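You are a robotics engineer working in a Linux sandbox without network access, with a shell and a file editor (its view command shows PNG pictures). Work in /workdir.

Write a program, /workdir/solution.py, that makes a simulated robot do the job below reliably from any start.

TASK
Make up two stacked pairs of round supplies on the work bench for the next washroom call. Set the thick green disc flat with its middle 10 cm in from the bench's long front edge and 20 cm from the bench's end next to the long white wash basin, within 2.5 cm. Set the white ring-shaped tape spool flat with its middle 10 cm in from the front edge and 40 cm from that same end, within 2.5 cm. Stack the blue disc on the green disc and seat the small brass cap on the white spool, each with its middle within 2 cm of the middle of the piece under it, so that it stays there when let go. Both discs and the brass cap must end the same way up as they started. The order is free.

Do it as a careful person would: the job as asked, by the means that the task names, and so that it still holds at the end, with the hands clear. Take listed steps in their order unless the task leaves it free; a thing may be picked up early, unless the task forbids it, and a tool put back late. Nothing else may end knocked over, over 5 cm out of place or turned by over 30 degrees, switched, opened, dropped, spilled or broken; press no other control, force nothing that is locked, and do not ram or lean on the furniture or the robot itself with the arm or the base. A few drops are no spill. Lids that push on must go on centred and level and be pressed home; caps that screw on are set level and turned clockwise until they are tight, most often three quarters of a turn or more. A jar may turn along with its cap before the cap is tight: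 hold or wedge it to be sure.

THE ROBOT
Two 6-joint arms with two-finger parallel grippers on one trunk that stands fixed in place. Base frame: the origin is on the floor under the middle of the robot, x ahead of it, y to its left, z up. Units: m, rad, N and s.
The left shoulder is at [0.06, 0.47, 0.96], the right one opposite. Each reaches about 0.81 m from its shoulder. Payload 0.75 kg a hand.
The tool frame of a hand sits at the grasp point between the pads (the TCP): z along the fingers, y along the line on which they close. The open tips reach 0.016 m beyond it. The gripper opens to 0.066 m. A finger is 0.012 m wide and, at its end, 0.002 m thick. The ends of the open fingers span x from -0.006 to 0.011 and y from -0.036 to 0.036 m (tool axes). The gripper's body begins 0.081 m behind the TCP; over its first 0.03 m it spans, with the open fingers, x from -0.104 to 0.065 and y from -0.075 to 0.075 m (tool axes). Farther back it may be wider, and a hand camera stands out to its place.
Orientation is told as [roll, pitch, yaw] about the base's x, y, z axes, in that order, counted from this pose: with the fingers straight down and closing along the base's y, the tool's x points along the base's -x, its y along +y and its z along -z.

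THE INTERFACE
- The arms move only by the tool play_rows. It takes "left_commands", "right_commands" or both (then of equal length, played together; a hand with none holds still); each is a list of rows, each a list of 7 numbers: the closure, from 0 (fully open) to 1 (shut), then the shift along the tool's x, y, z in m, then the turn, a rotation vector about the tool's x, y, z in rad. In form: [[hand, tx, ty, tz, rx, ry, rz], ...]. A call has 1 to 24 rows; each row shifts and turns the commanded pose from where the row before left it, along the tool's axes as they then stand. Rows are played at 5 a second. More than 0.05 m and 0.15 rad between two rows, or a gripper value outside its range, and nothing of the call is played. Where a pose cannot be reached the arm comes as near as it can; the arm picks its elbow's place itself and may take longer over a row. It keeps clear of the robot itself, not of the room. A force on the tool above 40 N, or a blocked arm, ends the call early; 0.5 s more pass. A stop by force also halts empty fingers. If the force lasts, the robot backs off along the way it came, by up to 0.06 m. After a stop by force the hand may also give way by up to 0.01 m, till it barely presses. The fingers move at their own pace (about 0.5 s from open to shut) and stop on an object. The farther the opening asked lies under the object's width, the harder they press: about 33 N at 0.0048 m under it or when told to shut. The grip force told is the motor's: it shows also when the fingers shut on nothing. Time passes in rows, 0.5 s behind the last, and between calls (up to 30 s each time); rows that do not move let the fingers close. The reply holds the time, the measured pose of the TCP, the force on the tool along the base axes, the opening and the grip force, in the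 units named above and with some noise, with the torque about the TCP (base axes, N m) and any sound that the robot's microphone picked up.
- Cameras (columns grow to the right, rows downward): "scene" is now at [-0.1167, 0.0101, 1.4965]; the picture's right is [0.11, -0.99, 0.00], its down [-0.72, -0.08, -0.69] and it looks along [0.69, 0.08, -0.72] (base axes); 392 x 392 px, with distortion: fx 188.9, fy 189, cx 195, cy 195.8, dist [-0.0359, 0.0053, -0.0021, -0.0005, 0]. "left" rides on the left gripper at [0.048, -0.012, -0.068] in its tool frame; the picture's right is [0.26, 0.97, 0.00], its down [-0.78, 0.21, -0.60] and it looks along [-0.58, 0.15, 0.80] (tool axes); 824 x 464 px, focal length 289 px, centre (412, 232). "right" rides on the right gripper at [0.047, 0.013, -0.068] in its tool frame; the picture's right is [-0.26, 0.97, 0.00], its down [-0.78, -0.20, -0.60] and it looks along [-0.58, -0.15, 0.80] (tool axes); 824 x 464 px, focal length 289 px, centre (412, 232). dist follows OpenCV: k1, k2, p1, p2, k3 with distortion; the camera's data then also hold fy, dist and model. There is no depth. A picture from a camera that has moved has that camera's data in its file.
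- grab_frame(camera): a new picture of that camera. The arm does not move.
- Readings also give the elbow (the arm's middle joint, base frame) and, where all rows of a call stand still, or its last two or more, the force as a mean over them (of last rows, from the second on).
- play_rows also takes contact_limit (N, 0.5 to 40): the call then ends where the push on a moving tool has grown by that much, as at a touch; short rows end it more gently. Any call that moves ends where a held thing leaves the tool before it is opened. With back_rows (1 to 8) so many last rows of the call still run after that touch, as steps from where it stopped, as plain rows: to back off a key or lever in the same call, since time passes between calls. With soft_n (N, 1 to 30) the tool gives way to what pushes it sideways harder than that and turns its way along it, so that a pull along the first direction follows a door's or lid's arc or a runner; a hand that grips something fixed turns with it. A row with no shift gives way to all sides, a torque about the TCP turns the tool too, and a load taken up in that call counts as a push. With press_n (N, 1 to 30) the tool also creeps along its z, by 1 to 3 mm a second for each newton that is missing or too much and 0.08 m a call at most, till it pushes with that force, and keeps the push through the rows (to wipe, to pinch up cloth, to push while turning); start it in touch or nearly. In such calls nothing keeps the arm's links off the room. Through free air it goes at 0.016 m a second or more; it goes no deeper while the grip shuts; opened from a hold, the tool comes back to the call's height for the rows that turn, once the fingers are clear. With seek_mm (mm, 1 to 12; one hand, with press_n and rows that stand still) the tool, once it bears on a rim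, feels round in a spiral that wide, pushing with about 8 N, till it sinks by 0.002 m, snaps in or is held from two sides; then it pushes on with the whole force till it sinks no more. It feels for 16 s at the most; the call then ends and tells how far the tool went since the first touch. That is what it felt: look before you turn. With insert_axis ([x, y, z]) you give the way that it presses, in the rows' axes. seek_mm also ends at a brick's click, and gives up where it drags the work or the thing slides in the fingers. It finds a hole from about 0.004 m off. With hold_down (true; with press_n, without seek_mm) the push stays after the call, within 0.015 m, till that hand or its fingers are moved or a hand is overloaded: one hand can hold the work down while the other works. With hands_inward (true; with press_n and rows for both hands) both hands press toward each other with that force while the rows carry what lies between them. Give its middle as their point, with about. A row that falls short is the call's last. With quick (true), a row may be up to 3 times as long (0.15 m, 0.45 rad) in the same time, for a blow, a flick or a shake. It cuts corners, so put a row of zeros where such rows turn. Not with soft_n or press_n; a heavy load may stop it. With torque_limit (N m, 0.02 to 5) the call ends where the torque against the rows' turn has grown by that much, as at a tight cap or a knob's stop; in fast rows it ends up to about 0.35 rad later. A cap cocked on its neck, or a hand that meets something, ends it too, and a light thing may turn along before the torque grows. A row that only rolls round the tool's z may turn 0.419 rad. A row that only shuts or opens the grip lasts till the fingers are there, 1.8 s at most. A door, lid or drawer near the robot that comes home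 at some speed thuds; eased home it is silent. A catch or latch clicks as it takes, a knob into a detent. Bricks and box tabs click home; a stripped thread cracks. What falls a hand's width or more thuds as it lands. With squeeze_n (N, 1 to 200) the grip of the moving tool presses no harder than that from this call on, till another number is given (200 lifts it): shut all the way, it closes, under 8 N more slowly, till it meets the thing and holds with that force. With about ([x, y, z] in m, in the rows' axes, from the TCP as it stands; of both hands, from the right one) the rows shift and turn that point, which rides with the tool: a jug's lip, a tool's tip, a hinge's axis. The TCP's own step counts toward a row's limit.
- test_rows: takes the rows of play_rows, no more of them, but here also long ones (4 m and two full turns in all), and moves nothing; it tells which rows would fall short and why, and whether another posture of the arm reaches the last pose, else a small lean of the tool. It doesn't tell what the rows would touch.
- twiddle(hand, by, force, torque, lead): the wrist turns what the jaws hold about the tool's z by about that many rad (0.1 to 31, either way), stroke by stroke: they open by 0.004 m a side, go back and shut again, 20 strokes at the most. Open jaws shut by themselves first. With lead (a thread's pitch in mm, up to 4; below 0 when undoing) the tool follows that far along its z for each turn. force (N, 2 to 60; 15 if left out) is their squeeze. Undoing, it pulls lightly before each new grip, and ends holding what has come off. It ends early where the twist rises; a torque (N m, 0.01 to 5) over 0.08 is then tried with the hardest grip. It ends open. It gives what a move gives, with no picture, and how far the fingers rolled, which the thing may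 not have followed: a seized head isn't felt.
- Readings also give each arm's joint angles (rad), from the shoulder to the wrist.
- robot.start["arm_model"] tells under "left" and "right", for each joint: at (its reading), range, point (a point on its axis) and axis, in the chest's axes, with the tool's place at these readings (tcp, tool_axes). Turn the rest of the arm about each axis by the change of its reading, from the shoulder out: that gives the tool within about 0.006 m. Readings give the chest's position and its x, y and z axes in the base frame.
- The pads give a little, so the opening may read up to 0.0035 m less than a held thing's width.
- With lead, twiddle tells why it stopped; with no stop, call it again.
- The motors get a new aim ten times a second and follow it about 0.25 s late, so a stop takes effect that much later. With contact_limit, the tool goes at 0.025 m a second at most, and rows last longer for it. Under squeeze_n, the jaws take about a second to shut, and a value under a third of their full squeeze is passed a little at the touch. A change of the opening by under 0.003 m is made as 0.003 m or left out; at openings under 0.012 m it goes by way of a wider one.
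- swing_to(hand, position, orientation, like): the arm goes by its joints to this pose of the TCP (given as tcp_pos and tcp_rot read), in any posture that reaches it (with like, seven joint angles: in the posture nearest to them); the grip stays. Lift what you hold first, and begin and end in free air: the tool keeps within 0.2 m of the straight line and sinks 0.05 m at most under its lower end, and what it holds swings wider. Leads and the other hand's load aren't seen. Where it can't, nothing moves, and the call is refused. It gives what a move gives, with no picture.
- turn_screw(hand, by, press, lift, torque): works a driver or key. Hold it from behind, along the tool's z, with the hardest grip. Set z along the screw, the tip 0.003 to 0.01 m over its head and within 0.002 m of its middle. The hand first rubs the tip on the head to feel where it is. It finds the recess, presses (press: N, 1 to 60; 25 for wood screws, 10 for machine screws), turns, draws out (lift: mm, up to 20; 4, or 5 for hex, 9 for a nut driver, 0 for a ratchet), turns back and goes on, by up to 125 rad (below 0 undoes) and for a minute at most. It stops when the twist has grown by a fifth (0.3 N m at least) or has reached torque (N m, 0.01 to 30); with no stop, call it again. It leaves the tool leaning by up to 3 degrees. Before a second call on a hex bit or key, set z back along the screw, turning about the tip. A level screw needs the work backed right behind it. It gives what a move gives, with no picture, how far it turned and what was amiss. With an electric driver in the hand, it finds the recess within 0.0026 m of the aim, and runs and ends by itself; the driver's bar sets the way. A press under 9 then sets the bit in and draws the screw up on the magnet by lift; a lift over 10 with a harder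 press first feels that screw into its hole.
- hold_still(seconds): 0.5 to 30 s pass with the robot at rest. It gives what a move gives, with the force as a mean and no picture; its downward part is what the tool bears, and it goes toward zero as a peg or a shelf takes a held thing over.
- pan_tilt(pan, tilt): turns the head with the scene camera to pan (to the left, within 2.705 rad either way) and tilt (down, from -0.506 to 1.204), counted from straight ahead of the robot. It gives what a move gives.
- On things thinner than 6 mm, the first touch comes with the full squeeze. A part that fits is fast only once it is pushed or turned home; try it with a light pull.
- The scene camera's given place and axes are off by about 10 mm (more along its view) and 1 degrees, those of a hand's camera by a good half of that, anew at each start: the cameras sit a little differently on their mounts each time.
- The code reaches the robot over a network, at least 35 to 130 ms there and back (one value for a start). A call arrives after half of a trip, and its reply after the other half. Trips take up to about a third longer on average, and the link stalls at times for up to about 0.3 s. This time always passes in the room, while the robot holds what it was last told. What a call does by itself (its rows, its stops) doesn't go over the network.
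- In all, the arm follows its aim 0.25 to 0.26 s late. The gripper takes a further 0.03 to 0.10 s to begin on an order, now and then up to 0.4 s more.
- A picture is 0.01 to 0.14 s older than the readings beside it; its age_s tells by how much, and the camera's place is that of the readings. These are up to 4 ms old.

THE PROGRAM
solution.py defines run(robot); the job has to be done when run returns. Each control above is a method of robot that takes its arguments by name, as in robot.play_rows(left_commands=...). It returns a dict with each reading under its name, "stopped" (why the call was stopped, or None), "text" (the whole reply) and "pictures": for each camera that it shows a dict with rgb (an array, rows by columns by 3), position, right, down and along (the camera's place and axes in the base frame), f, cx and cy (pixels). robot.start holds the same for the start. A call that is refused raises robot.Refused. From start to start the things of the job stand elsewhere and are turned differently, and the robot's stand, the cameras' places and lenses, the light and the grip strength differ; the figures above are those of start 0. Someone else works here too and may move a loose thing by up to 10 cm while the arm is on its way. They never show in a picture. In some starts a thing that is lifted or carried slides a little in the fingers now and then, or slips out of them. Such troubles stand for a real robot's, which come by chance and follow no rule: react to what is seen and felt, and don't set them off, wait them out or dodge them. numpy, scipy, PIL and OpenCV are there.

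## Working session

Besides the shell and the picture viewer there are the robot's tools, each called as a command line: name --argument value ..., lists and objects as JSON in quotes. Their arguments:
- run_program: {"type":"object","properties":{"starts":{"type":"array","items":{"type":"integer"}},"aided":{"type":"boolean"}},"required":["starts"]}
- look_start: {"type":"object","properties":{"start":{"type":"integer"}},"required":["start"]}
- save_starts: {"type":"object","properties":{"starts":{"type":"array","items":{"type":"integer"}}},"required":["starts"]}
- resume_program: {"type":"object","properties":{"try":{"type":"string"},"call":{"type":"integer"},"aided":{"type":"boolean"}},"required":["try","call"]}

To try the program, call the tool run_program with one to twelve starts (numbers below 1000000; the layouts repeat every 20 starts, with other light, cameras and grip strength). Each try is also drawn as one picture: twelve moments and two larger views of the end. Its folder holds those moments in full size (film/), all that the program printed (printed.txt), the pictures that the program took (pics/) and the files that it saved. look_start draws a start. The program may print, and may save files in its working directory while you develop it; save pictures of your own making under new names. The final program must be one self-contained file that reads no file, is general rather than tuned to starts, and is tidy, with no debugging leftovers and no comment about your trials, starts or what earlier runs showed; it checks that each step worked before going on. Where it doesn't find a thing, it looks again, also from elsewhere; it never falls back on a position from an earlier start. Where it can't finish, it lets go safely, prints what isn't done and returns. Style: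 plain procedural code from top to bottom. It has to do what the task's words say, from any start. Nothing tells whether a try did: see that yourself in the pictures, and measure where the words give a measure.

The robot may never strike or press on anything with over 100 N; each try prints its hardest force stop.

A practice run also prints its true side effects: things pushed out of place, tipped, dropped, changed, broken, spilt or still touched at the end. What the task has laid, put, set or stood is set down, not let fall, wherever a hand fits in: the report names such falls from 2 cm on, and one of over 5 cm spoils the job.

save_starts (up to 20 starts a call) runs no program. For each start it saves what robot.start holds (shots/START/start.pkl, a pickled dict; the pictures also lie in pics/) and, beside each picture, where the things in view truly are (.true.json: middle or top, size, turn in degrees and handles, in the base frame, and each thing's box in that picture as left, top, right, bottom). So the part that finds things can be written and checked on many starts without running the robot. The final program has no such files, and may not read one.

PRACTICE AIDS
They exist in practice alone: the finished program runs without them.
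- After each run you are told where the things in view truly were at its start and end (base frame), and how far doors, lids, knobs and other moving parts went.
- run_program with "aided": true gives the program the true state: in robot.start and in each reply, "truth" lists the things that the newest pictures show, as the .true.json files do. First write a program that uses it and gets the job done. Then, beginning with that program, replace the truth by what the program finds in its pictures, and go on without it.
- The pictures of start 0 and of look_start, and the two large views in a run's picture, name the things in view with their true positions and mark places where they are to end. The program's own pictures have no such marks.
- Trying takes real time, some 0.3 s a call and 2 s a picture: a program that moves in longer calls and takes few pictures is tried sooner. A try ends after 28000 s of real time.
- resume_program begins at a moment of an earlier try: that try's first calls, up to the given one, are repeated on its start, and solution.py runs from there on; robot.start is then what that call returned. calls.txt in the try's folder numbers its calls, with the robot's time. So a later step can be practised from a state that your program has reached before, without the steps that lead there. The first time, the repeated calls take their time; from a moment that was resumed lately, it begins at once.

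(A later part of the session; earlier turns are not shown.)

```bash
cd /workdir; cat dev/p_see.py
```

```text
# ---------------------------------------------------------------- pictures

def camera_rays(picture, pixels):
    """Unit rays through these pixels, in the camera's axes."""
    matrix = np.array([[picture["f"], 0, picture["cx"]], [0, picture.get("fy", picture["f"]), picture["cy"]], [0, 0, 1]])
    flat = cv2.undistortPoints(np.array(pixels, float).reshape(-1, 1, 2), matrix,
                               np.array(picture.get("dist", np.zeros(5)), float)).reshape(-1, 2)
    rays = np.c_[flat, np.ones(len(flat))]
    return rays / np.linalg.norm(rays, axis=1)[:, None]


def square_to_room(picture, guess, doubt, hidden=None):
    """The camera's axes, near the guess, in which the picture's straight lines run along the room's three axes."""
    grey = cv2.cvtColor(picture["rgb"], cv2.COLOR_RGB2GRAY)
    lines = cv2.createLineSegmentDetector().detect((255 * (grey / 255) ** 0.7).astype(np.uint8))[0]
    if lines is None:
        return guess
    lines = lines.reshape(-1, 4)
    length = np.hypot(*(lines[:, 2:] - lines[:, :2]).T)
    keep = length > picture["f"] / 16
    if hidden is not None:
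        keep &= sample(hidden, (lines[:, :2] + lines[:, 2:]) / 2) < 0.5
    if keep.sum() < 6:
        return guess
    ends = camera_rays(picture, lines[keep, :2]), camera_rays(picture, lines[keep, 2:])
    normals, middles = np.cross(*ends), ends[0] + ends[1]
    normals /= np.linalg.norm(normals, axis=1)[:, None]
    middles /= np.linalg.norm(middles, axis=1)[:, None]
    noise = 0.003 + 0.35 / np.minimum(length[keep], 200)
    axes, each = guess, np.arange(len(noise))
    for slack in np.r_[1.5 * doubt * 0.7 ** np.arange(10), 0, 0, 0]:
        across = np.sqrt(1 - np.minimum((middles @ axes.T) ** 2, 0.98))
        errors = normals @ axes.T / across
        nearest = np.abs(errors).argmin(axis=1)
        errors = errors[each, nearest]
        slopes = np.cross(normals @ axes.T, np.eye(3)[nearest]) / across[each, nearest][:, None]
        weights = 1 / noise ** 2 / (1 + (errors / (1.5 * noise + slack)) ** 2) ** 2
        axes = turn(-np.linalg.solve((slopes.T * weights) @ slopes + np.eye(3) / doubt ** 2,
                                     slopes.T @ (weights * errors) + turn_vector(axes @ guess.T) / doubt ** 2)) @ axes
    return axes


def sample(image, pixels):
    return ndimage.map_coordinates(image, [pixels[..., 1], pixels[..., 0]], order=1, mode="nearest")


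def project(view, points):
    seen = (points - view.position) @ view.axes
    return seen[..., :2] / np.maximum(seen[..., 2:], 0.005) * view.focal + view.centre


def likeness_maps(rgb):
    """For each piece, how much each pixel looks like it, once the colour cast is taken out."""
    image = cv2.GaussianBlur(rgb.astype(np.float32), (0, 0), 0.7)
    few = image[::4, ::4].reshape(-1, 3)
    few = few[few.mean(axis=1) >= np.median(few.mean(axis=1))]
    cast = np.median(few / (few.mean(axis=1)[:, None] + 1), axis=0)
    red, green, blue = cv2.split(image / (cast / cast.mean()))
    return {"green": (green - np.maximum(red, blue)) / (green + 12),
            "blue": (blue - np.maximum(red, green)) / (blue + 12),
            "cap": 0.7 * np.minimum(1.5 * (green - blue), red - blue) / (np.maximum(red, green) + 12),
            "spool": np.minimum(np.minimum(red, green), blue) / (np.median(few) + 60)}


def nearest_edges(image, pixels, normals, span):
    """How far out along each normal the image falls most steeply, and by how much it falls there."""
    steps = np.arange(-span - 1.5, span + 1.51, 0.5)
    profiles = sample(image, pixels[:, None] + steps[None, :, None] * normals[:, None])
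    falls = profiles[:, :-4] - profiles[:, 4:]
    steps = steps[2:-2]
    best = (falls * (1 - 0.5 * (steps / (span + 1)) ** 2))[:, 1:-1].argmax(axis=1) + 1
    before, peak, after = (falls[np.arange(len(best)), best + k] for k in (-1, 0, 1))
    fine = np.clip(0.5 * (before - after) / np.minimum(before - 2 * peak + after, -1e-6), -1, 1)
    return steps[best] + 0.5 * fine, peak


def border_points(view, corners, spacing):
    """Points along the closed line through the corners, with their outward normals in the picture."""
    pixels = project(view, corners)
    sides = np.roll(pixels, -1, axis=0) - pixels
    lengths = np.linalg.norm(sides, axis=1) + 1e-9
    walked = np.r_[0, np.cumsum(lengths)]
    count = int(np.clip(walked[-1] / spacing, 16, 120))
    stops = (np.arange(count) + 0.5) * walked[-1] / count
    side = np.searchsorted(walked, stops) - 1
    share = ((stops - walked[side]) / lengths[side])[:, None]
    points = corners[side] * (1 - share) + np.roll(corners, -1, axis=0)[side] * share
    normals = (sides[:, ::-1] * [1, -1] / lengths[:, None])[side]
    outward = np.sign(np.sum(normals * (project(view, points) - pixels.mean(axis=0))))
    return points, normals * outward


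# ---------------------------------------------------------------- the fingers in the picture

def finger_outline(side, opening, back):
    """The corners of a finger's outline as its camera sees it, from the tip to so far back (tool axes)."""
    inner = opening / 2
    return np.array([[-0.0052 - 0.33 * back, side * (inner + 0.08 * back), TIP - back],
                     [-0.0052, side * inner, TIP], [0.0052, side * inner, TIP],
                     [0.0052, side * (inner + 0.0008), TIP],
                     [0.0052 + 0.23 * back, side * (inner + 0.0008 + 0.32 * back), TIP - back]])


def tool_view(picture, eye, mount):
    return SimpleNamespace(position=eye, axes=mount, focal=picture["f"],
                           centre=np.array([picture["cx"], picture["cy"]]))


def finger_mask(arm, picture, opening):
    """The pixels that the fingers hide, with a margin."""
    mask = np.zeros(picture["rgb"].shape[:2], np.uint8)
    view = tool_view(picture, arm.eye, arm.mount)
    for side in (-1, 1):
        corners = project(view, finger_outline(side, opening, 0.03))
        for end, root in ((0, 1), (4, 3)):
            way = corners[end] - corners[root]
            corners[end] = corners[root] + 1500 * way / np.linalg.norm(way)
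        cv2.fillPoly(mask, [np.round(corners).astype(np.int32)], 1)
    margin = 9 if arm.eye_match else 61
    return cv2.dilate(mask, np.ones((margin, margin), np.uint8)).astype(np.float32)


def find_eye(arm, picture, opening):
    """Learn how the camera truly sits on the hand from where it sees the fingertips, if they show clearly."""
    dark = -np.log(cv2.GaussianBlur(picture["rgb"].mean(axis=2).astype(np.float32), (0, 0), 0.7) + 60)
    view = tool_view(picture, arm.eye, arm.mount)
    grid = np.mgrid[-70:71:1.5, -70:71:1.5].reshape(2, -1).T
    fingers = []
    for side in (-1, 1):
        points, normals = border_points(view, finger_outline(side, opening, 0.02), 3)
        keep = points[:, 2] > TIP - 0.019
        points, normals = points[keep], normals[keep]
        pixels = project(view, points) + grid[:, None]
        contrast = sample(dark, pixels - 4 * normals) - sample(dark, pixels + 4 * normals)
        fingers.append((points, normals, pixels[np.minimum(contrast, 0.3).mean(axis=1).argmax()]))
    points, normals, targets = (np.vstack(part) for part in zip(*fingers))
    strength = np.ones(len(points))
    for span in (8, 6, 4, 3, 2, 2):
        shift, spin, _ = fit_shift(view, points, normals, targets, strength, span / 3, TIP * UP, UP[None])
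        view.position, view.axes = turn(-spin) @ (view.position - shift), turn(-spin) @ view.axes
        pixels = project(view, points)
        offsets, fall = nearest_edges(dark, pixels, normals, span)
        targets, strength = pixels + offsets[:, None] * normals, np.clip(fall / 0.15, 0, 1)
    match = np.mean((np.abs(offsets) < 1.2) & (fall > 0.04))
    if match > max(0.88, arm.eye_match) and np.linalg.norm(view.position - arm.given_eye) < 0.03:
        arm.eye, arm.mount, arm.eye_match = view.position, view.axes, match


def fit_shift(view, points, normals, targets, strength, slack, middle, spins):
    """The shift, and the turn about the spins through middle, that lay the points on the targets' edges."""
    ways = [*np.eye(3), *(np.cross(spin, points - middle) for spin in spins)]
    change = np.zeros(len(ways))
    for _ in range(4):
        moved = points + sum(amount * way for amount, way in zip(change, ways))
        pixels = project(view, moved)
        slopes = np.stack([np.sum((project(view, moved + 1e-5 * way) - pixels) * normals, axis=1) / 1e-5
                           for way in ways], axis=1)
        errors = np.sum((targets - pixels) * normals, axis=1)
        weights = strength / (1 + (errors / (slack if change.any() else 4 * slack)) ** 2)
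        stiffness = (slopes.T * weights) @ slopes + np.diag([1e3] * 3 + [3] * len(spins))
        change += np.linalg.solve(stiffness, slopes.T @ (weights * errors))
    return change[:3], change[3:] @ spins, stiffness


# ---------------------------------------------------------------- the pieces in the picture

def hulls(view, shape, place, axes):
    """For each convex part of a shape, the corners on its silhouette."""
    found = []
    for part in shape:
        corners = place + np.vstack([circle(*ring) for ring in part]) @ axes.T
        found.append(corners[cv2.convexHull(project(view, corners).astype(np.float32), returnPoints=False)[:, 0]])
    return found


def outline(view, name, shape, place, axes):
    """Points on the edges of a piece, with the normals that lead off it."""
    piece, parts = PIECES[name], hulls(view, shape, place, axes)
    edges = []
    for part in parts:
        points, normals = border_points(view, part, 3)
        for other in parts:
            if other is not part:
                polygon = project(view, other).astype(np.float32)
                free = [cv2.pointPolygonTest(polygon, tuple(pixel), False) < 0 for pixel in project(view, points)]
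                points, normals = points[free], normals[free]
        edges.append((points, normals))
    if piece.hole:
        points, normals = border_points(view, place + circle(piece.hole, piece.height) @ axes.T, 3)
        edges.append((points, -normals))
    return [np.vstack(part) for part in zip(*edges)]


def in_sight(view, pixels):
    size = np.array(view.hidden.shape[::-1])
    return (pixels > 3).all(axis=-1) & (pixels < size - 4).all(axis=-1) & (sample(view.hidden, pixels) < 0.5)


def fit_piece(view, name, shape, place, lean=None):
    """Lay a piece's outline on the picture's edges, upright or from a guessed lean. None if it does not lie on them."""
    piece, image = PIECES[name], view.maps[name]
    axes, spins = (np.eye(3), UP[None]) if lean is None else (turn(lean), np.eye(3))
    middle = place + UP * piece.height / 2
    for span in (12, 9, 7, 5, 3, 2, 1.5, 1.5):
        points, normals = outline(view, name, shape, middle - axes[:, 2] * piece.height / 2, axes)
        pixels = project(view, points)
        size = np.ptp(pixels, axis=0).max()
        shown = in_sight(view, pixels)
        if shown.mean() < 0.3 or not 8 < size < 400 or (middle - view.position) @ view.axes[:, 2] < 0.03:
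            return None
        points, normals, pixels = points[shown], normals[shown], pixels[shown]
        span *= np.clip(size / 60, 0.5, 2) if span > 2 else 1
        offsets, fall = nearest_edges(image, pixels, normals, span)
        if np.median(fall) < 0.03:
            return None
        offsets -= piece.bleed
        shift, spin, stiffness = fit_shift(view, points, normals, pixels + offsets[:, None] * normals,
                                           np.clip(fall / 0.1, 0, 1), max(0.6, span / 4), middle, spins)
        middle, axes = middle + shift, turn(np.clip(spin, -0.2, 0.2)) @ axes
    inside, outside = (sample(image, pixels + way * normals) for way in (-2, 3))
    on_edge = np.clip(fall / 0.05, 0, 1) / (1 + (offsets / (0.8 + size / 150)) ** 4)
    match = np.mean(on_edge * (inside > 0.8 * piece.cuts[0]))
    if match < 0.62 or np.median(inside - outside) < 0.15:
        return None
    place = middle - axes[:, 2] * piece.height / 2
    distance = np.linalg.norm(place - view.position)
    doubt = np.sqrt(np.linalg.eigvalsh(np.linalg.inv(stiffness)[:3, :3])[-1]) + 0.01 * distance
    return SimpleNamespace(place=place, middle=middle, axes=axes, shape=shape, doubt=doubt, distance=distance,
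                           score=match * shown.mean() ** 0.3)


def blob_places(view, name):
    """Where a piece would have to be to make each patch of its colour."""
    piece = PIECES[name]
    for cut in piece.cuts:
        patches = ((view.maps[name] > cut) & (view.hidden < 0.5)).astype(np.uint8)
        for contour in cv2.findContours(patches, cv2.RETR_LIST, cv2.CHAIN_APPROX_NONE)[0]:
            hull = cv2.convexHull(contour)
            moments = cv2.moments(hull)
            if moments["m00"] < 60 or cv2.contourArea(contour) < 0.6 * moments["m00"]:
                continue
            ray = camera_rays(view.picture, [moments["m10"] / moments["m00"], moments["m01"] / moments["m00"]])[0]
            solid_angle = (moments["m00"] + len(contour) / 2) * ray[2] ** 3 / view.focal ** 2
            ray = view.axes @ ray
            heights = [ring[1] for part in piece.shapes[0] for ring in part]
            face = np.pi * piece.width ** 2 / 4 * -ray[2] + piece.width * np.ptp(heights) * np.hypot(*ray[:2])
            if ray[2] < -0.15:
                yield view.position + ray * np.sqrt(face / solid_angle) - UP * (min(heights) + max(heights)) / 2


def on_the_bench(job, view, place, slack):
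    """Whether a piece might stand here, as far as the bench is known."""
    low, high = (0.7, 1.0) if view.level is None else (view.level, view.level + PIECES["green"].height)
    if job.corner is not None:
        along, inward = bench_axes(job) @ (place - job.corner)
        if min(along, inward) < -slack or inward > 0.3 + slack:
            return False
    return low - slack < place[2] < high + slack and 0.4 < place[0] < 0.85


def likely(job, view, name, place, slack):
    return np.linalg.norm(place - view.tcp) < 0.04 if name == view.held else on_the_bench(job, view, place, slack)


def first_guesses(job, view, name, expected):
    """Where to try a piece's outline: where it is expected and on the patches of its colour."""
    guesses = []
    for guess in [*expected, *blob_places(view, name)]:
        distance = np.linalg.norm(guess - view.position)
        fresh = all(np.linalg.norm(guess - old) > 0.03 * distance for old in guesses)
        if fresh and likely(job, view, name, guess, 0.01 + 0.15 * distance):
            guesses.append(guess)
    return guesses


def find_piece(job, view, name, expected):
    """The best fit for an upright piece, or None."""
    fits = [fit_piece(view, name, shape, guess)
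            for guess in first_guesses(job, view, name, expected) for shape in PIECES[name].shapes]
    fits = [fit for fit in fits if fit and likely(job, view, name, fit.place, 0.008 + 2 * fit.doubt)
            and (fit.score > 0.75 or any(np.linalg.norm(fit.place - place) < 0.02 for place in expected))]
    return max(fits, key=lambda fit: fit.score, default=None)


def find_tipped(job, views, name):
    """The middle and axis of a piece at any lean, as several views agree on them, or None."""
    leans = [np.zeros(3)] + [lean * heading(yaw) for lean in PIECES[name].leans for yaw in np.arange(8) * np.pi / 4]
    found = []
    for view in views:
        view.hidden = view.fingers
        fits = [fit_piece(view, name, shape, guess, lean) for guess in first_guesses(job, view, name, [job.last_seen[name]])
                for shape in PIECES[name].shapes for lean in leans]
        found.append(sorted(filter(None, fits), key=lambda fit: -fit.score))
    groups = []
    for fit in sum(found, []):
        alike = [[other for other in fits if other.axes[:, 2] @ fit.axes[:, 2] > 0.94
                  and np.linalg.norm(other.middle - fit.middle) < 0.012] for fits in found]
        groups.append([fits[0] for fits in alike if fits])
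    best = max(groups, key=lambda group: sum(fit.score for fit in group), default=[])
    if len(best) < 2:
        return None
    axis = sum(fit.axes[:, 2] for fit in best)
    return np.mean([fit.middle for fit in best], axis=0), axis / np.linalg.norm(axis)


def shows_colour(view, name, place):
    """Whether what can be seen of a piece's top at this place has its colour."""
    piece = PIECES[name]
    pixels = project(view, place + circle(0.75 * piece.radius, piece.height))
    pixels = pixels[in_sight(view, pixels)]
    return len(pixels) > 0 and np.median(sample(view.maps[name], pixels)) > piece.cuts[0]


def settle(job, view, name, fit):
    """Move a fit along the line of sight toward the level that the piece rests on, as far as that is surer."""
    ray = (fit.place - view.position) / fit.distance
    on_bench = rest = fit.place + ray * (view.level - fit.place[2]) / ray[2]
    for other, place in job.places.items():
        on_top = on_bench + ray * PIECES[other].height / ray[2]
        beside = flat_distance(place, on_bench) > PIECES[other].radius + PIECES[name].radius
        higher = fit.place[2] > view.level + PIECES[other].height / 2
        fits_on = PIECES[other].width > PIECES[name].width and flat_distance(place, on_top) < PIECES[other].radius
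        if fits_on and (higher or not beside):
            rest = on_top
    share = fit.doubt ** 2 / (fit.doubt ** 2 + (0.004 / ray[2]) ** 2)
    fit.place = fit.place + share * (rest - fit.place)
    fit.doubt = fit.doubt * np.sqrt(1 - share) + 0.01 * fit.distance


def take_view(job, arm):
    """A new picture from a hand's camera, with the true pose of that camera and of the tool."""
    picture = job.robot.grab_frame(camera=arm.hand)["pictures"][arm.hand]
    axes = camera_axes(picture) @ arm.given_mount.T
    tcp = np.array(picture["position"]) - axes @ arm.given_eye
    if arm.eye_match < 0.98 and arm.closure == 0:
        find_eye(arm, picture, opening_of(job, arm))
    hidden = finger_mask(arm, picture, opening_of(job, arm))
    true_axes = square_to_room(picture, arm.twist @ axes @ arm.mount, arm.twist_doubt, hidden) @ arm.mount.T
    arm.twist, arm.twist_doubt = true_axes @ axes.T, 0.02
    view = tool_view(picture, tcp + true_axes @ arm.eye, true_axes @ arm.mount)
    view.picture, view.maps, view.fingers, view.hidden = picture, likeness_maps(picture["rgb"]), hidden, hidden.copy()
    view.tcp, view.tool, view.held, view.level = tcp, true_axes, arm.held, arm.level
    return view


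def look(job, arm):
    """Take a view and find the pieces in it. Their known places give way to sharper or clearly different ones."""
    view = take_view(job, arm)
    view.found = {}
    for name in sorted(PIECES, key=lambda name: name != arm.held):
        expected = [job.last_seen[name]] if name in job.last_seen else []
        fit = find_piece(job, view, name, [view.tcp + view.tool @ arm.held_at] if name == arm.held else expected)
        if fit:
            view.found[name] = fit
            for hull in hulls(view, fit.shape, fit.place, fit.axes):
                corners = np.round(project(view, hull)).astype(np.int32)
                cv2.fillPoly(view.hidden, [corners], 1)
                cv2.polylines(view.hidden, [corners], True, 1, 7)
    standing = {name: fit for name, fit in view.found.items() if name != arm.held}
    if arm.level is None:
        heights = [fit.place[2] for name, fit in standing.items() if name != "cap"]
        if not heights:
            return view
        view.level = arm.level = float(np.median(heights))
    for name, fit in reversed(standing.items()):
        settle(job, view, name, fit)
        if (name not in job.places or fit.doubt < job.doubts[name] + 0.002
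                or fit.doubt < 0.008 and flat_distance(fit.place, job.places[name]) > 0.004 + 2.5 * fit.doubt):
            job.places[name], job.last_seen[name], job.doubts[name] = fit.place, fit.place, fit.doubt
    return view


# ---------------------------------------------------------------- the bench in the picture

def bench_axes(job):
    """The ways along the bench's front edge, away from the basin, and inward from that edge."""
    return np.array([job.along, np.cross(job.along, UP)])


def find_edge(view, start, outward, stretch):
    """Sweep the stretch from a start on the bench's top outward: where it first lies along an edge, or None."""
    steps = np.arange(0, 0.45, 0.001)
    pixels = project(view, start + steps[:, None, None] * outward + np.linspace(0, 1, 60)[:, None] * stretch)
    image = np.log(cv2.GaussianBlur(view.picture["rgb"].astype(np.float32), (0, 0), 0.8) + 20)
    colours = np.stack([sample(channel, pixels) for channel in cv2.split(image)], axis=-1)
    shown = in_sight(view, pixels)
    strengths = []
    for near, far, both in zip(colours, colours[4:], shown[:-4] & shown[4:]):
        if both.sum() >= 15:
            strengths.append(np.percentile(np.abs(far - near)[both].max(axis=1), 40))
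        elif len(strengths) < 20:
            strengths.append(0.0)
        else:
            break
    for index, strength in enumerate(strengths[:-4]):
        if strength > 0.15 and strength >= max(strengths[index:index + 4]):
            return start + steps[index + 2] * outward + stretch / 2
    return None


def measure_bench(job, arm, view):
    """Note where this view shows the bench's front edge and its end, and set the goals by all such points."""
    if view.level is None or not job.places:
        return
    xs, ys, _ = np.array(list(job.places.values())).T
    beside = np.clip(view.position[1], ys.min(), max(ys.min(), ys.max() - 0.15))
    front = find_edge(view, np.array([xs.min(), beside, view.level]), np.array([-1.0, 0, 0]), np.array([0, 0.15, 0]))
    if front is not None:
        job.front_points.append(front)
    if not job.front_points:
        return
    fronts = np.array(job.front_points)
    middle = np.median(fronts, axis=0)
    if arm.hand == "right":
        end = find_edge(view, np.array([middle[0] + 0.012, ys.min(), view.level]), np.array([0, -1.0, 0]),
                        np.array([0.1, 0, 0]))
        if end is not None:
            job.end_points.append(end)
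    if job.end_points:
        offsets = fronts - middle
        job.along = np.array([offsets[:, 0] @ offsets[:, 1] / (offsets[:, 1] @ offsets[:, 1] + 0.02), 1, 0])
        job.along /= np.linalg.norm(job.along)
        job.corner = middle + job.along * (job.along @ (np.median(job.end_points, axis=0) - middle))
        job.goals = {lower: job.corner + [from_end, FROM_FRONT] @ bench_axes(job) for lower, _, from_end in STACKS}
```

```bash
cd /workdir; cat dev/p_do.py
```

```text
# ---------------------------------------------------------------- planning

def grasp_pose(name, place, tilt, yaw):
    """The tool's pose with its fingertips low at both sides of a piece, a little past its middle."""
    axes = tool_axes(tilt, yaw)
    lean = np.sin(tilt) * (0.006 * heading(yaw) + 0.0052 * UP)
    return place + lean + UP * PIECES[name].tip_gap - TIP * axes[:, 2], axes


def pinch_pose(middle, tilt, yaw):
    """The tool's pose with its fingertips just past the middle of a tipped piece."""
    axes = tool_axes(tilt, yaw)
    return middle - (TIP - 0.004) * axes[:, 2], axes


def raised(pose, up, back=0.0):
    """The pose lifted by up, and drawn back along the fingers by back."""
    return pose[0] + up * UP - back * pose[1][:, 2], pose[1]


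def hover(pose):
    return raised(pose, 0.065 + 0.05 * pose[1][2, 2], 0.05)


def open_width(name):
    return min(FULL_OPENING, PIECES[name].width + 0.022)


def hand_points(opening):
    """Points on the outside of the fingers, and on the lowest parts of the hand and its camera (tool axes)."""
    fingers = [[across * (0.0052 + 0.33 * back), side * (opening / 2 + 0.001 + outer * 0.33 * back), TIP - back]
               for back in np.arange(0, 0.061, 0.006) for side in (-1, 1) for across in (-1, 1) for outer in (0, 1)]
    rail = [[0.03, y, z] for y in np.linspace(-0.08, 0.08, 9) for z in (-0.06, -0.08, -0.1)]
    camera = [[x, y, z] for x, z in ((0.045, -0.062), (0.065, -0.072), (0.068, -0.09), (0.068, -0.11))
              for y in (-0.028, 0, 0.028)]
    return np.array(fingers + rail + camera)


def bearing_of(arm, place):
    return np.arctan2(place[1] - arm.shoulder[1], place[0] - arm.shoulder[0])


def grasp_cost(arm, name, pose, places):
    """How awkward a grasp is, by the arm's stretch, the wrist's swerve and the room left to the other pieces."""
    swerve = np.arccos(np.clip(pose[1][:, 1] @ heading(bearing_of(arm, pose[0]) + np.pi / 2), -1, 1))
    stretch = max(np.linalg.norm(wrist_of(arm, as_read(arm, each))) for each in (pose, hover(pose))) / arm.reach
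    short = max(0, stretch - MOST_STRETCH) * arm.reach
    if swerve > 1.7 or short > 0.55 * PIECES[name].radius:
        return np.inf
    hand = pose[0] + hand_points(open_width(name)) @ pose[1].T
    gap = min((np.maximum(np.hypot(*(hand - spot)[:, :2].T) - PIECES[other].radius,
                          hand[:, 2] - spot[2] - PIECES[other].height).min() for other, spot in places.items()), default=1)
    if gap < 0.002:
        return np.inf
    return ((max(0, stretch - 0.92) / 0.03) ** 2 + (short / 0.002) ** 2 + (max(0, 0.014 - gap) / 0.004) ** 2
            + (swerve / 0.7) ** 2)


def neighbours(name, place, places):
    """The places of the other pieces, but for the one that this piece rests on."""
    return {other: spot for other, spot in places.items() if other != name and flat_distance(spot, place) > 0.02}


def best_yaw(arm, name, place, tilt, places):
    """The cost and yaw of the best grasp of an upright piece at this tilt."""
    return min((grasp_cost(arm, name, grasp_pose(name, place, tilt, yaw), neighbours(name, place, places)), yaw)
               for yaw in bearing_of(arm, place) + np.radians(np.arange(-90, 91, 15)))


def plan_carry(job, name, origin, target, places):
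    """The hand, tilt and yaws that carry a piece best from origin to target, or None."""
    plans = []
    for arm in job.arms.values():
        if max(flat_distance(origin, arm.shoulder), flat_distance(target, arm.shoulder)) > arm.reach + arm.hand_length:
            continue
        for tilt in np.radians(np.arange(20, 61, 5)):
            (cost_up, yaw_up), (cost_down, yaw_down) = (best_yaw(arm, name, end, tilt, places) for end in (origin, target))
            cost = cost_up + cost_down + 2 * ((tilt - 0.35) / 0.3) ** 2
            if cost < np.inf:
                plans.append(SimpleNamespace(cost=cost, arm=arm, name=name, origin=origin, target=target, tilt=tilt,
                                             yaw_up=yaw_up, yaw_down=yaw_down, support=None, final=False))
    return min(plans, key=lambda plan: plan.cost, default=None)


def at_goal(job, lower):
    """Whether a lower piece stands at its goal; once it is set there, the two hands' views may differ a little."""
    slack = 0.017 if lower in job.set_down else 0.008
    return lower in job.places and flat_distance(job.places[lower], job.goals[lower]) < slack


def stacked(job, lower, upper):
    return lower in job.places and upper in job.places and flat_distance(job.places[lower], job.places[upper]) < 0.013


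def finished(job, name):
    return any(at_goal(job, lower) and (name == lower or name == upper and stacked(job, lower, upper))
               for lower, upper, _ in STACKS)


def destination(job, name):
    """Where a piece is to end, and on what."""
    for lower, upper, _ in STACKS:
        if name == upper:
            below = job.places[lower] if at_goal(job, lower) else job.goals[lower]
            return below + UP * PIECES[lower].height, lower
    return job.goals[name], None


def crowding(job, name, place, room):
    """The other pieces that would be nearer than room to this one at that place."""
    return [other for other, spot in job.places.items()
            if other != name and flat_distance(spot, place) < PIECES[name].radius + PIECES[other].radius + room]


def lying_on(job, name):
    return [other for other in crowding(job, name, job.places[name], -0.006) if PIECES[other].width < PIECES[name].width]


def shoulder_distance(job, place):
    return min(flat_distance(place, arm.shoulder) for arm in job.arms.values())


def free_spots(job, name, origin):
    """Places on the bench where a piece is in nobody's way, the handiest first."""
    target = destination(job, name)[0]
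    spots = [job.corner + [along, inward] @ bench_axes(job)
             for along in np.arange(0.06, 0.7, 0.02) for inward in np.arange(0.05, 0.15, 0.02)]
    spots = [spot for spot in spots if not crowding(job, name, spot, 0.035) and flat_distance(spot, origin) > 0.025
             and all(flat_distance(spot, goal) > 0.085 for goal in job.goals.values())
             and shoulder_distance(job, spot) < 0.69]
    return sorted(spots, key=lambda spot: flat_distance(spot, origin) + 0.5 * flat_distance(spot, target)
                  + 2 * max(0, shoulder_distance(job, spot) - 0.65))


def plan_aside(job, name):
    """A plan to set a piece aside, at a spot from where it can go on to its end with ease."""
    origin, (target, support) = job.places[name], destination(job, name)
    later = {**job.places, **job.goals} if support else job.places
    plans = []
    for spot in free_spots(job, name, origin)[:30]:
        plan = plan_carry(job, name, origin, spot, job.places)
        onward = plan and plan_carry(job, name, spot, target, later)
        if onward:
            plans.append((plan.cost + onward.cost + 20 * flat_distance(origin, spot), len(plans), plan))
        if len(plans) == 8:
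            break
    return min(plans)[2] if plans else None


def plan_home(job, name):
    """A plan to bring a piece to its end, if all is ready there."""
    target, support = destination(job, name)
    if (support and not at_goal(job, support)) or set(crowding(job, name, target, 0.02)) - {support}:
        return None
    plan = plan_carry(job, name, job.places[name], target, job.places)
    if plan is None or plan.cost > 8 + 10 * job.asides[name]:
        return None
    plan.support, plan.final = support, True
    return plan


def next_plan(job):
    """What to carry next. Far pieces come nearer first, while the bench is free for a flat hand."""
    lowers, uppers, _ = zip(*STACKS)
    open_names = [name for name in lowers + uppers if name in job.places and not finished(job, name)]
    loose = [name for name in open_names if not lying_on(job, name)]
    far = [name for name in loose if name in uppers and shoulder_distance(job, job.places[name]) > 0.715]
    in_the_way = [other for name in open_names if name in lowers
                  for other in lying_on(job, name) + crowding(job, name, job.goals[name], 0.02) if other in loose]
    ready = [name for name in loose if name in lowers or at_goal(job, destination(job, name)[1])]
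    for planner, names in ((plan_aside, far), (plan_home, loose), (plan_aside, in_the_way + ready + loose)):
        for name in names:
            plan = planner(job, name)
            if plan:
                return plan
    return None


def plan_righting(job, arm, name, middle, axis):
    """The grasp and the release that leave a tipped piece upright, or else lying handy for that; or None."""
    piece, tilts = PIECES[name], np.radians(np.arange(-15, 56, 10))
    others = neighbours(name, middle, job.places)
    grasps = [(grasp_cost(arm, name, pose, others) + 4 * (quarter % 2), pose) for quarter in range(4) for tilt in tilts
              for pose in [pinch_pose(middle, tilt, np.arctan2(axis[1], axis[0]) + quarter * np.pi / 2)]]
    releases = [(grasp_cost(arm, name, pose, others) + 10 * flat_distance(spot, middle), pose, spot)
                for spot in free_spots(job, name, middle)[::3] for tilt in tilts for swerve in np.linspace(-1, 1, 5)
                for pose in [pinch_pose(np.r_[spot[:2], arm.level + piece.height / 2], tilt, bearing_of(arm, spot) + swerve)]]
    plans = []
    for (cost_up, grasp), (cost_down, release, spot) in product(grasps, releases):
        if cost_up + cost_down < np.inf:
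            turned = release[1] @ grasp[1].T @ axis
            lean = np.arccos(min(turned[2], 1))
            handy = 15 + 100 * max(0, flat_distance(spot, arm.shoulder) - 0.5) - 5 * turned @ heading(bearing_of(arm, spot))
            depth = piece.radius * np.sin(lean) + piece.height / 2 * (abs(turned[2]) - 1)
            plans.append(SimpleNamespace(cost=cost_up + cost_down + ((lean / 0.3) ** 2 if lean < 0.62 else 10 + handy),
                                         grasp=grasp, release=raised(release, depth), spot=spot))
    return min(plans, key=lambda plan: plan.cost, default=None)


# ---------------------------------------------------------------- the steps

def overview_pose(hand, position, tilt):
    """A pose that has the front edge of the bench run across the hand's picture."""
    return np.array(position), tool_axes(tilt, -0.26 if hand == "left" else 0.26)


def rest_pose(hand):
    return overview_pose(hand, (0.36, 0.38 if hand == "left" else -0.38, 1.12), 0.35)


def rest(job, arm):
    if not arm.resting:
        move(job, arm, rest_pose(arm.hand), tolerance=0.03)
        arm.resting = True


def make_room(job, arm):
    for other in job.arms.values():
        if other is not arm:
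            rest(job, other)


def get_ready(job):
    """Bring both hands to rest by a move that also tells what pose is commanded."""
    for arm in job.arms.values():
        position, axes = rest_pose(arm.hand)
        angles = Rotation.from_matrix(axes @ FINGERS_DOWN).as_euler("xyz")
        try:
            job.reading = job.robot.swing_to(hand=arm.hand, position=position.tolist(), orientation=angles.tolist())
            arm.aim = read_pose(job.reading, arm.hand) if job.reading["stopped"] else (position, axes)
        except job.robot.Refused:
            rest(job, arm)
        set_opening(job, arm, FULL_OPENING)
        arm.resting = True


def survey(job):
    """Find all pieces anew, and the bench if it isn't known yet, from as many viewpoints as it takes."""
    job.places = {}
    bench_known = job.corner is not None
    for count, (hand, position, tilt) in enumerate(VIEWPOINTS, 1):
        arm = job.arms[hand]
        make_room(job, arm)
        move(job, arm, overview_pose(hand, position, tilt), tolerance=0.03)
        view = look(job, arm)
        if not bench_known:
            measure_bench(job, arm, view)
        ready = bench_known or (min(len(job.front_points), len(job.end_points)) >= 2
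                                and all(arm.eye_match for arm in job.arms.values()))
        if count >= 2 and ready and len(job.places) == len(PIECES):
            return
    if job.corner is None:
        raise Trouble("the bench's corner is not to be seen")


def sighting(view, name):
    if name not in view.found:
        raise Trouble(f"the {PIECES[name].label} is not where it was")
    return view.found[name].place


def grip(job, arm, name, held_at):
    set_opening(job, arm, 0)
    if not grips(job, arm, name):
        raise Trouble(f"the fingers missed the {PIECES[name].label}")
    arm.held, arm.held_at = name, held_at * [1, 0, 1]
    job.set_down.discard(name)
    del job.places[name]


def pick_up(job, plan):
    """Grip a piece. False if it turns out to stand elsewhere, so that the plan has to be made again."""
    arm, name = plan.arm, plan.name
    make_room(job, arm)
    pose = grasp_pose(name, plan.origin, plan.tilt, plan.yaw_up)
    move(job, arm, hover(pose))
    set_opening(job, arm, open_width(name))
    for up, back in ((0.012, 0.018), (0, 0)):
        place = sighting(look(job, arm), name)
        if flat_distance(place, plan.origin) > 0.012:
            move(job, arm, hover(pose))
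            return False
        pose = grasp_pose(name, place, plan.tilt, plan.yaw_up)
        move(job, arm, raised(pose, up, back), tolerance=0.003, step=0.01)
    for _ in range(3):
        view = look(job, arm)
        place = sighting(view, name)
        pose = grasp_pose(name, place, plan.tilt, plan.yaw_up)
        nearest = within_reach(arm, as_read(arm, pose))[0]
        if np.linalg.norm(nearest - view.tcp) < 0.0035:
            break
        if flat_distance(nearest, view.tcp) > 0.012:
            raise Trouble(f"the {PIECES[name].label} is not between the fingers")
        move(job, arm, pose, tolerance=0.002, step=0.01)
    arm.level = place[2] - sum(PIECES[other].height for other in job.places if name in lying_on(job, other))
    grip(job, arm, name, view.tool.T @ (place - view.tcp))
    return True


def holding_pose(arm, place, tilt, yaw):
    """The tool's pose that brings the held piece to this place."""
    axes = tool_axes(tilt, yaw)
    return place - axes @ arm.held_at, axes


def carry_height(job, arm, origin, target):
    """How high the held piece has to go: low, but over all that stands along its way."""
    way = np.linspace(origin, target, 30)
    near = {other for point in way for other in crowding(job, arm.held, point, 0.03)}
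    tops = [job.places[other][2] + PIECES[other].height + 0.012 for other in near]
    return max([arm.level + 0.02] + tops)


def carry(job, plan):
    """Lift the held piece a little, and bring it over its target."""
    arm = plan.arm
    origin = tcp_of(job, arm) + tool_axes(plan.tilt, plan.yaw_up) @ arm.held_at
    height = carry_height(job, arm, origin, plan.target)
    lifted = raised(holding_pose(arm, origin, plan.tilt, plan.yaw_up), 0.75 * (height - origin[2]), 0.3 * (height - origin[2]))
    move(job, arm, lifted, tolerance=0.005, step=0.01)
    move(job, arm, holding_pose(arm, np.r_[plan.target[:2], height], plan.tilt, plan.yaw_down), tolerance=0.006, step=0.015)


def aim_held(job, plan):
    """See how the held piece sits in the hand now, and where exactly it is to go."""
    arm = plan.arm
    view = look(job, arm)
    if arm.held in view.found:
        arm.held_at = view.tool.T @ (view.found[arm.held].place - view.tcp)
    if plan.support:
        if not shows_colour(view, plan.support, job.places[plan.support]):
            sighting(view, plan.support)
        top = job.places[plan.support] + UP * PIECES[plan.support].height
        if flat_distance(top, plan.target) > 0.015:
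            raise Trouble(f"the {PIECES[plan.support].label} has been moved")
        plan.target = top
    else:
        plan.target = np.r_[plan.target[:2], arm.level]
    if set(crowding(job, arm.held, plan.target, 0.005)) - {plan.support}:
        raise Trouble(f"the place for the {PIECES[arm.held].label} is taken")
    return plan.target - view.tcp - view.tool @ arm.held_at


def touch_down(job, arm, gap):
    """Lower the held piece by the gap under it, and on till it bears."""
    for depth in [gap + 0.004] + [0.005] * 3:
        position, axes = read_pose(job.reading, arm.hand)
        move_once(job, arm, (position - depth * UP, axes), 0.005, trim=False, in_free_air=False)
        if position[2] - tcp_of(job, arm)[2] < depth - 0.003:
            break
    relax(job, arm)


def let_go(job, arm, opening):
    """Open the fingers and draw the hand back up."""
    arm.held = None
    set_opening(job, arm, opening)
    position, axes = read_pose(job.reading, arm.hand)
    pose = position, arm.twist @ axes
    if arm.level is not None and position[2] < arm.level + 0.07:
        move(job, arm, raised(pose, 0.02, 0.01), step=0.01)
        move(job, arm, hover(pose), step=0.015)
    set_opening(job, arm, FULL_OPENING)


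def put_down(job, plan):
    """Centre the held piece just over its target, set it down and see that it stays there."""
    arm, name = plan.arm, plan.name
    way = aim_held(job, plan)
    for _ in range(3):
        move(job, arm, holding_pose(arm, plan.target + 0.006 * UP, plan.tilt, plan.yaw_down), tolerance=0.002, step=0.01)
        way = aim_held(job, plan)
        if np.hypot(*way[:2]) < (0.0025 if plan.support else 0.005):
            break
    touch_down(job, arm, max(0.0, -way[2]))
    job.last_seen[name] = plan.target
    let_go(job, arm, open_width(name))
    if flat_distance(sighting(look(job, arm), name), plan.target) < 0.008 and plan.final:
        job.set_down.add(name)


def carry_aside(job, arm):
    """Bring the held piece to a free spot and set it down there."""
    axes = arm.twist @ read_pose(job.reading, arm.hand)[1]
    tilt, yaw = np.arccos(-axes[2, 2]), np.arctan2(axes[1, 2], axes[0, 2])
    for spot in free_spots(job, arm.held, tcp_of(job, arm) + axes @ arm.held_at):
        cost, yaw_down = best_yaw(arm, arm.held, spot, tilt, job.places)
        if cost < 6:
            plan = SimpleNamespace(arm=arm, name=arm.held, target=spot, tilt=tilt, yaw_up=yaw, yaw_down=yaw_down,
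                                   support=None, final=False)
            carry(job, plan)
            put_down(job, plan)
            return


def free_hands(job):
    """Set down what a hand still holds, on a free spot if it can get there, and draw the open hands up."""
    for arm in job.arms.values():
        if arm.held:
            try:
                carry_aside(job, arm)
            except Trouble as trouble:
                print(f"Note: {trouble}.")
        if arm.held:
            touch_down(job, arm, max(0.0, tcp_of(job, arm)[2] - arm.level - 0.02))
        if not arm.resting:
            let_go(job, arm, max(opening_of(job, arm) + 0.022, 0.05))


def examine(job, arm, name):
    """Look at a piece from three sides. Its middle and axis if it has tipped, else None."""
    place = job.last_seen[name]
    job.places.pop(name, None)
    make_room(job, arm)
    views = []
    for tilt, swerve in ((0.7, 0.6), (0.4, 0), (0.7, -0.6)):
        move(job, arm, hover(grasp_pose(name, place, tilt, bearing_of(arm, place) + swerve)))
        views.append(look(job, arm))
    if all(name in view.found and view.found[name].score > 0.8 for view in views):
        return None
    found = find_tipped(job, views, name)
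    if found is None:
        return None
    middle, axis = found
    job.places[name] = job.last_seen[name] = middle - UP * PIECES[name].height / 2
    job.doubts[name] = 0.004
    return found if axis[2] < 0.96 else None


def nearest_arm(job, place):
    return min(job.arms.values(), key=lambda arm: flat_distance(place, arm.shoulder))


def turn_over(job, arm, name, middle, plan):
    """Pinch a tipped piece, turn it with the hand and set it down on a free spot."""
    move(job, arm, hover(plan.grasp))
    set_opening(job, arm, open_width(name))
    take_view(job, arm)
    move(job, arm, raised(plan.grasp, 0.012, 0.018), tolerance=0.003, step=0.01)
    move(job, arm, plan.grasp, tolerance=0.002, step=0.01)
    grip(job, arm, name, plan.grasp[1].T @ (job.places[name] - plan.grasp[0]))
    height = carry_height(job, arm, middle, plan.spot) + PIECES[name].radius
    move(job, arm, raised(plan.grasp, max(0.01, height - middle[2])), tolerance=0.005, step=0.01)
    move(job, arm, raised(plan.release, height - arm.level - PIECES[name].radius), tolerance=0.005, step=0.015)
    move(job, arm, raised(plan.release, 0.006), tolerance=0.003, step=0.01)
    touch_down(job, arm, 0.006)
    job.last_seen[name] = np.r_[plan.spot[:2], arm.level]
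    let_go(job, arm, open_width(name))


def set_upright(job, name):
    """See whether a piece has tipped, and turn it back if so, in as many goes as it takes."""
    job.handled = name
    for _ in range(5):
        arm = nearest_arm(job, job.last_seen[name])
        tipped = examine(job, arm, name)
        if tipped is None:
            return
        print(f"Note: the {PIECES[name].label} has tipped.")
        plan = plan_righting(job, arm, name, *tipped)
        if plan is None:
            break
        turn_over(job, arm, name, tipped[0], plan)
    raise Trouble(f"the {PIECES[name].label} is not upright")


def carry_all(job):
    """Carry piece after piece as long as there is a plan. Tells how many plans were taken up."""
    for count in range(20):
        plan = next_plan(job)
        if plan is None:
            break
        job.handled = plan.name
        if pick_up(job, plan):
            carry(job, plan)
            put_down(job, plan)
            job.asides[plan.name] += not plan.final
    return count


def inspect(job, lower, upper):
    """Look at a stack afresh from close by."""
    del job.places[lower]
    job.handled = upper
    if examine(job, nearest_arm(job, job.last_seen[upper]), upper) or not stacked(job, lower, upper):
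        raise Trouble(f"the {PIECES[upper].label} is not to be seen on the {PIECES[lower].label}")


def left_over(job):
    return [piece.label for name, piece in PIECES.items() if not (job.goals and finished(job, name))]


def work(job):
    """Do the job, and start again from a survey when a step fails, till all is in place or nothing more can be done."""
    for _ in range(12):
        try:
            free_hands(job)
            survey(job)
            for name in PIECES:
                if name in job.last_seen and (name == job.handled or name not in job.places):
                    set_upright(job, name)
            carried = carry_all(job)
            if left_over(job) and not carried:
                return
            if not left_over(job):
                for lower, upper, _ in STACKS:
                    inspect(job, lower, upper)
            if not left_over(job):
                return
        except (Trouble, job.robot.Refused) as trouble:
            print(f"Note: {trouble}.")


def run(robot):
    job = SimpleNamespace(
        robot=robot, reading=robot.start, arms={hand: describe_arm(robot.start, hand) for hand in HANDS},
        places={}, doubts={}, last_seen={}, front_points=[], end_points=[], corner=None, along=None, goals={},
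        asides=dict.fromkeys(PIECES, 0), set_down=set(), handled=None)
    try:
        get_ready(job)
        work(job)
        free_hands(job)
        for arm in job.arms.values():
            rest(job, arm)
    except (Trouble, robot.Refused) as trouble:
        print(f"Stopped: {trouble}.")
    print(f"Not in place: {', '.join(left_over(job))}." if left_over(job) else "Both stacks are in place.")
```

```bash
cd /workdir; cat dev/dbg.py; cat dev/hook_drop.py; cat dev/build_hook.sh; cat dev/evalsee.py; cat dev/lib.py; cat dev/ed.py; ls runs
```

```text
# ---- debugging wrappers
import pickle, traceback
np.set_printoptions(precision=1,suppress=True,linewidth=220)
NM={'rim block':'green','cistern tablet':'blue','thread tape spool':'spool','brass stop end':'cap'}
LOG=[];OUT=[]
def say(*a): OUT.append(' '.join(str(x) for x in a))
def _wrap():
    g=globals();o={k:g[k] for k in('move_once','look','next_plan','relax','set_opening','run','measure_bench','find_tipped','plan_righting')}
    def move_once(job,arm,target,step,trim,in_free_air=True):
        h=arm.hand;q0=joints_of(job,arm,read_pose(job.reading,h));p0=tcp_of(job,arm)
        st=o['move_once'](job,arm,target,step,trim,in_free_air);q=joints_of(job,arm,read_pose(job.reading,h))
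        if q[2]<.75: say('      dq',(q-q0)[[1,2,4]]*1e3,'lag',(q-joints_of(job,arm,arm.aim))[[1,2,4]]*1e3,'rise',arm.lag_rising[[1,2,4]]*1e3,'fall',arm.lag_falling[[1,2,4]]*1e3)
        say('  %5.1f move'%job.reading['clock'],h[0],target[0]*1e3,'trim' if trim else '' if in_free_air else 'TOUCH %s'%((tcp_of(job,arm)-p0)*1e3),'err',(tcp_of(job,arm)-target[0])*1e3,'elb %.2f'%job.reading[h+'_joint angles'][3],'F',job.reading[h+'_wrist_force'],'op',job.reading[h+'_opening'],(st or '')[:70],job.reading.get('sound') or '')
        return st
    def relax(job,arm):
        b=tcp_of(job,arm);o['relax'](job,arm);say('        relax',(tcp_of(job,arm)-b)*1e3,job.reading[arm.hand+'_wrist_force'],job.reading['stopped'] or '')
    def set_opening(job,arm,w):
        b=tcp_of(job,arm);o['set_opening'](job,arm,w);say('        opening',round(w,4),opening_of(job,arm),job.reading[arm.hand+'_grasp_force'],(tcp_of(job,arm)-b)*1e3,job.reading['stopped'] or '')
    def look(job,arm):
        gf=job.robot.grab_frame;box={}
        class R:
            def grab_frame(s,camera): box['r']=gf(camera=camera);return box['r']
        real=job.robot;job.robot=R()
        pre=pickle.dumps((arm,job.reading,job.places,job.doubts,job.last_seen,job.corner,job.along))
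        try: v=o['look'](job,arm)
        finally: job.robot=real
        T={NM[t['name']]:np.r_[t['centre'][:2],t['foot_top_z'][0]] for t in box['r'].get('truth',[]) if t['name'] in NM}
        TT={NM[t['name']]:t for t in box['r'].get('truth',[]) if t['name'] in NM}
        LOG.append(dict(pre=pre,p=v.picture,T=T,TT=TT))
        s=''.join(' TILT %s %s %s'%(n,t['tilt'],t['centre']) for n,t in TT.items() if t['tilt']>3)
        for n,f in v.found.items(): s+=' |%s %s%s %.2f d%.0f'%(n,np.round(f.place*1e3).astype(int),np.round((f.place-T[n])*1e3).astype(int) if n in T else '',f.score,f.doubt*1e3)
        if arm.held in v.found: s+=' held_at %s'%(v.tool.T@(v.found[arm.held].place-v.tcp)*1e3)
        say('        LOOK',len(LOG)-1,arm.hand[0],'tw',np.degrees(turn_vector(arm.twist)),'eye %.2f'%arm.eye_match,s)
        return v
    def measure_bench(job,arm,view):
        o['measure_bench'](job,arm,view);say('        bench',np.array(job.front_points).reshape(-1,3)[:,0]*1e3,np.array(job.end_points).reshape(-1,3)[:,1]*1e3,{k:v*1e3 for k,v in job.goals.items()})
    def next_plan(job):
        p=o['next_plan'](job)
        say('PLAN',p and (p.name,p.arm.hand,p.origin*1e3,p.target*1e3,p.support,'tilt %.0f yaw %.0f %.0f cost %.1f'%(*np.degrees([p.tilt,p.yaw_up,p.yaw_down]),p.cost)))
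        return p
    def find_tipped(job,views,name):
        import time;t=time.process_time();r=o['find_tipped'](job,views,name)
        say('TIPPED?',name,r and (r[0]*1e3,'lean %.0f az %.0f'%(np.degrees(np.arccos(r[1][2])),np.degrees(np.arctan2(r[1][1],r[1][0])))),'%.1fs'%(time.process_time()-t),'truth',[(l['TT'][name]['centre'],l['TT'][name]['tilt'],l['TT'][name]['yaw']) for l in LOG[-3:] if name in l['TT']][-1:])
        return r
    def plan_righting(job,arm,name,middle,axis):
        p=o['plan_righting'](job,arm,name,middle,axis)
        ty=lambda a:'tilt %.0f yaw %.0f'%(np.degrees(np.arctan2(-a[2,0],-a[2,2])),np.degrees(np.arctan2(-a[0,1],a[1,1])))
        say('RIGHTING',p and (arm.hand,'up',ty(p.grasp[1]),'down',ty(p.release[1]),p.spot*1e3,'cost %.1f'%p.cost,'lean after %.0f'%np.degrees(np.arccos((p.release[1]@p.grasp[1].T@axis)[2]))))
        return p
    def run(robot):
        try: o['run'](robot)
        finally:
            open('trace.txt','w').write('\n'.join(OUT)+'\n');pickle.dump(LOG,open('log.pkl','wb'))
    import builtins
    def pr(*a): say('PRINT',*a);builtins.print(*a)
    g.update(move_once=move_once,look=look,next_plan=next_plan,relax=relax,set_opening=set_opening,run=run,measure_bench=measure_bench,find_tipped=find_tipped,plan_righting=plan_righting,print=pr)
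_wrap()

# ---- test hook: let the upper piece fall near its support a few times
_put_down=put_down;_rng=[];_drops={'cap':NCAP,'blue':NBLUE}
STACKS=STACKS if NBLUE and NCAP else STACKS[1:] if NCAP else STACKS[:1]
def left_over(job): return [n for s in STACKS for n in s[:2] if not (job.goals and finished(job,n))]
def stacked(job,lower,upper,_s=stacked): return _drops[upper]==0 and _s(job,lower,upper)
def put_down(job,plan):
    if plan.support and _drops[plan.name]>0:
        _drops[plan.name]-=1;arm=plan.arm
        if not _rng: _rng.append(np.random.default_rng(SEED+int(1e4*abs(job.robot.start['left_tcp_pos'][0]))))
        g=_rng[0]
        r=g.uniform(*((0.021,0.028) if g.uniform()<.65 else (0.001,0.005))) if plan.name=='cap' else g.uniform(.027,.036)
        off=r*heading(g.uniform(0,6.28))
        axes=tool_axes(plan.tilt,plan.yaw_down)
        if r<.01: axes=turn(0.45*heading(plan.yaw_down+np.pi/2+g.uniform(-1.5,1.5))*(1 if plan.tilt>.6 else -1))@axes
        move(job,arm,(plan.target+off+UP*0.014-axes@arm.held_at,axes),tolerance=0.005,step=0.01)
        print('DROP',plan.name,off*1e3)
        set_opening(job,arm,FULL_OPENING);check_grip(job,arm)
    _put_down(job,plan)
def survey(job,_survey=survey):
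    global VIEWPOINTS
    if job.corner is not None: VIEWPOINTS=VIEWPOINTS[:2]
    _survey(job)
#!/bin/bash
cd /workdir
(cat dev/p_head.py dev/p_arm.py dev/p_see.py dev/p_do.py; echo "SEED,NCAP,NBLUE=$1,$2,$3"; cat dev/hook_drop.py dev/dbg.py) > solution.py
python3 -c "import solution" && wc -l solution.py; rm -rf __pycache__
# detection over logged views: misses (piece in sight but not found) and wrong finds
import sys,pickle,glob
sys.path.insert(0,'/workdir/dev')
import numpy as np,lib,cv2
from types import SimpleNamespace
from multiprocessing import Pool
cv2.setNumThreads(1)
G=lib.load();S=SimpleNamespace(**G)
def one(run):
    out=[]
    for i,L in enumerate(pickle.load(open(run+'/log.pkl','rb'))):
        arm,reading,places,doubts,last_seen,corner,along=pickle.loads(L['pre'])[:7]
        class R:
            def grab_frame(s,camera): return {'pictures':{camera:L['p']}}
        job=SimpleNamespace(robot=R(),reading=reading,places=places,doubts=doubts,last_seen=last_seen,corner=corner,along=along,arms={arm.hand:arm})
        tv=G['take_view'];box={}
        def take_view(job,arm):
            v=tv(job,arm);box['h']=v.hidden.copy();return v
        G['take_view']=take_view
        v=G['look'](job,arm);G['take_view']=tv;T=L['T'];v.hidden=box['h']
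        errs=[f.place-T[n] for n,f in v.found.items() if n in T and np.linalg.norm(f.place-T[n])<.02]
        off=np.median(errs,axis=0) if errs else np.zeros(3)
        for n in S.PIECES:
            if n in T:
                vis=S.in_sight(v,S.project(v,S.outline(v,n,S.PIECES[n].shapes[0],T[n]+off,0)[0])).mean();d=np.linalg.norm(T[n]-v.position)
                if (T[n]-v.position)@v.axes[:,2]<.03: vis=0
            else: vis,d=0,9
            f=v.found.get(n)
            out.append((run[5:],i,n,vis,d,arm.held,None if f is None else (f.place-T[n] if n in T else np.full(3,9.)),f and f.score,off,f and S.PIECES[n].shapes.index(f.shape),f and (f.place-v.position)/f.distance))
    return out
if __name__=='__main__':
    runs=[r[:-8] for a in sys.argv[1:] for r in sorted(glob.glob('runs/'+a+'/log.pkl'))]
    with Pool(2) as p: rows=sum(p.map(one,runs,1),[])
    pickle.dump(rows,open('/tmp/rows.pkl','wb'))
    for n in S.PIECES:
        for lo,hi in((0,.22),(.22,.5)):
            r=[x for x in rows if x[2]==n and x[3]>.6 and lo<x[4]<hi]
            miss=[x for x in r if x[6] is None]
            sc=[x[7] for x in r if x[6] is not None]
            print(n,hi,len(r),'miss',len(miss),'score pct',np.round(np.percentile(sc,[1,10,50])*100),' '.join('%s:%d%s'%(x[0][4:].replace('start',''),x[1],'h' if x[5]==n else '') for x in miss[:40]))
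    for x in rows:
        if x[6] is not None and np.linalg.norm(x[6]-x[8])>.012: print('WRONG',x[0],x[1],x[2],'vis %.2f d %.2f'%x[3:5],x[5],x[6]*1e3,'%.2f'%x[7])
import pickle,sys,time,glob,json
import numpy as np
def load(names=('p_head','p_arm','p_see')):
    g={}
    exec(''.join(open(f'/workdir/dev/{n}.py').read() for n in names),g)
    return g
NM={'rim block':'green','cistern tablet':'blue','thread tape spool':'spool','brass stop end':'cap'}
np.set_printoptions(precision=1,suppress=True,linewidth=220)

def sub(f,*pairs):
    s=open(f).read()
    for a,b in pairs:
        assert s.count(a)==1,(a,s.count(a))
        s=s.replace(a,b)
    open(f,'w').write(s)
def between(f,a,b,new):
    s=open(f).read();i=s.index(a);j=s.index(b,i) if b else len(s)
    open(f,'w').write(s[:i]+new+s[j:])
002_start2
003_start0
004_start0
005_start0
006_start1
006_start2
007_start11
007_start16
007_start3
007_start4
007_start5
007_start6
007_start8
007_start9
008_start0
009_start11
009_start8
010_start0
010_start1
010_start10
010_start2
010_start3
010_start4
010_start5
010_start6
010_start7
010_start9
011_start12
011_start13
011_start14
011_start15
011_start16
011_start17
011_start18
011_start19
011_start21
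011_start23
011_start28
011_start31
012_start40
012_start42
012_start44
012_start46
013_start10
014_start15
014_start2
015_start15
015_start2
016_start2
```

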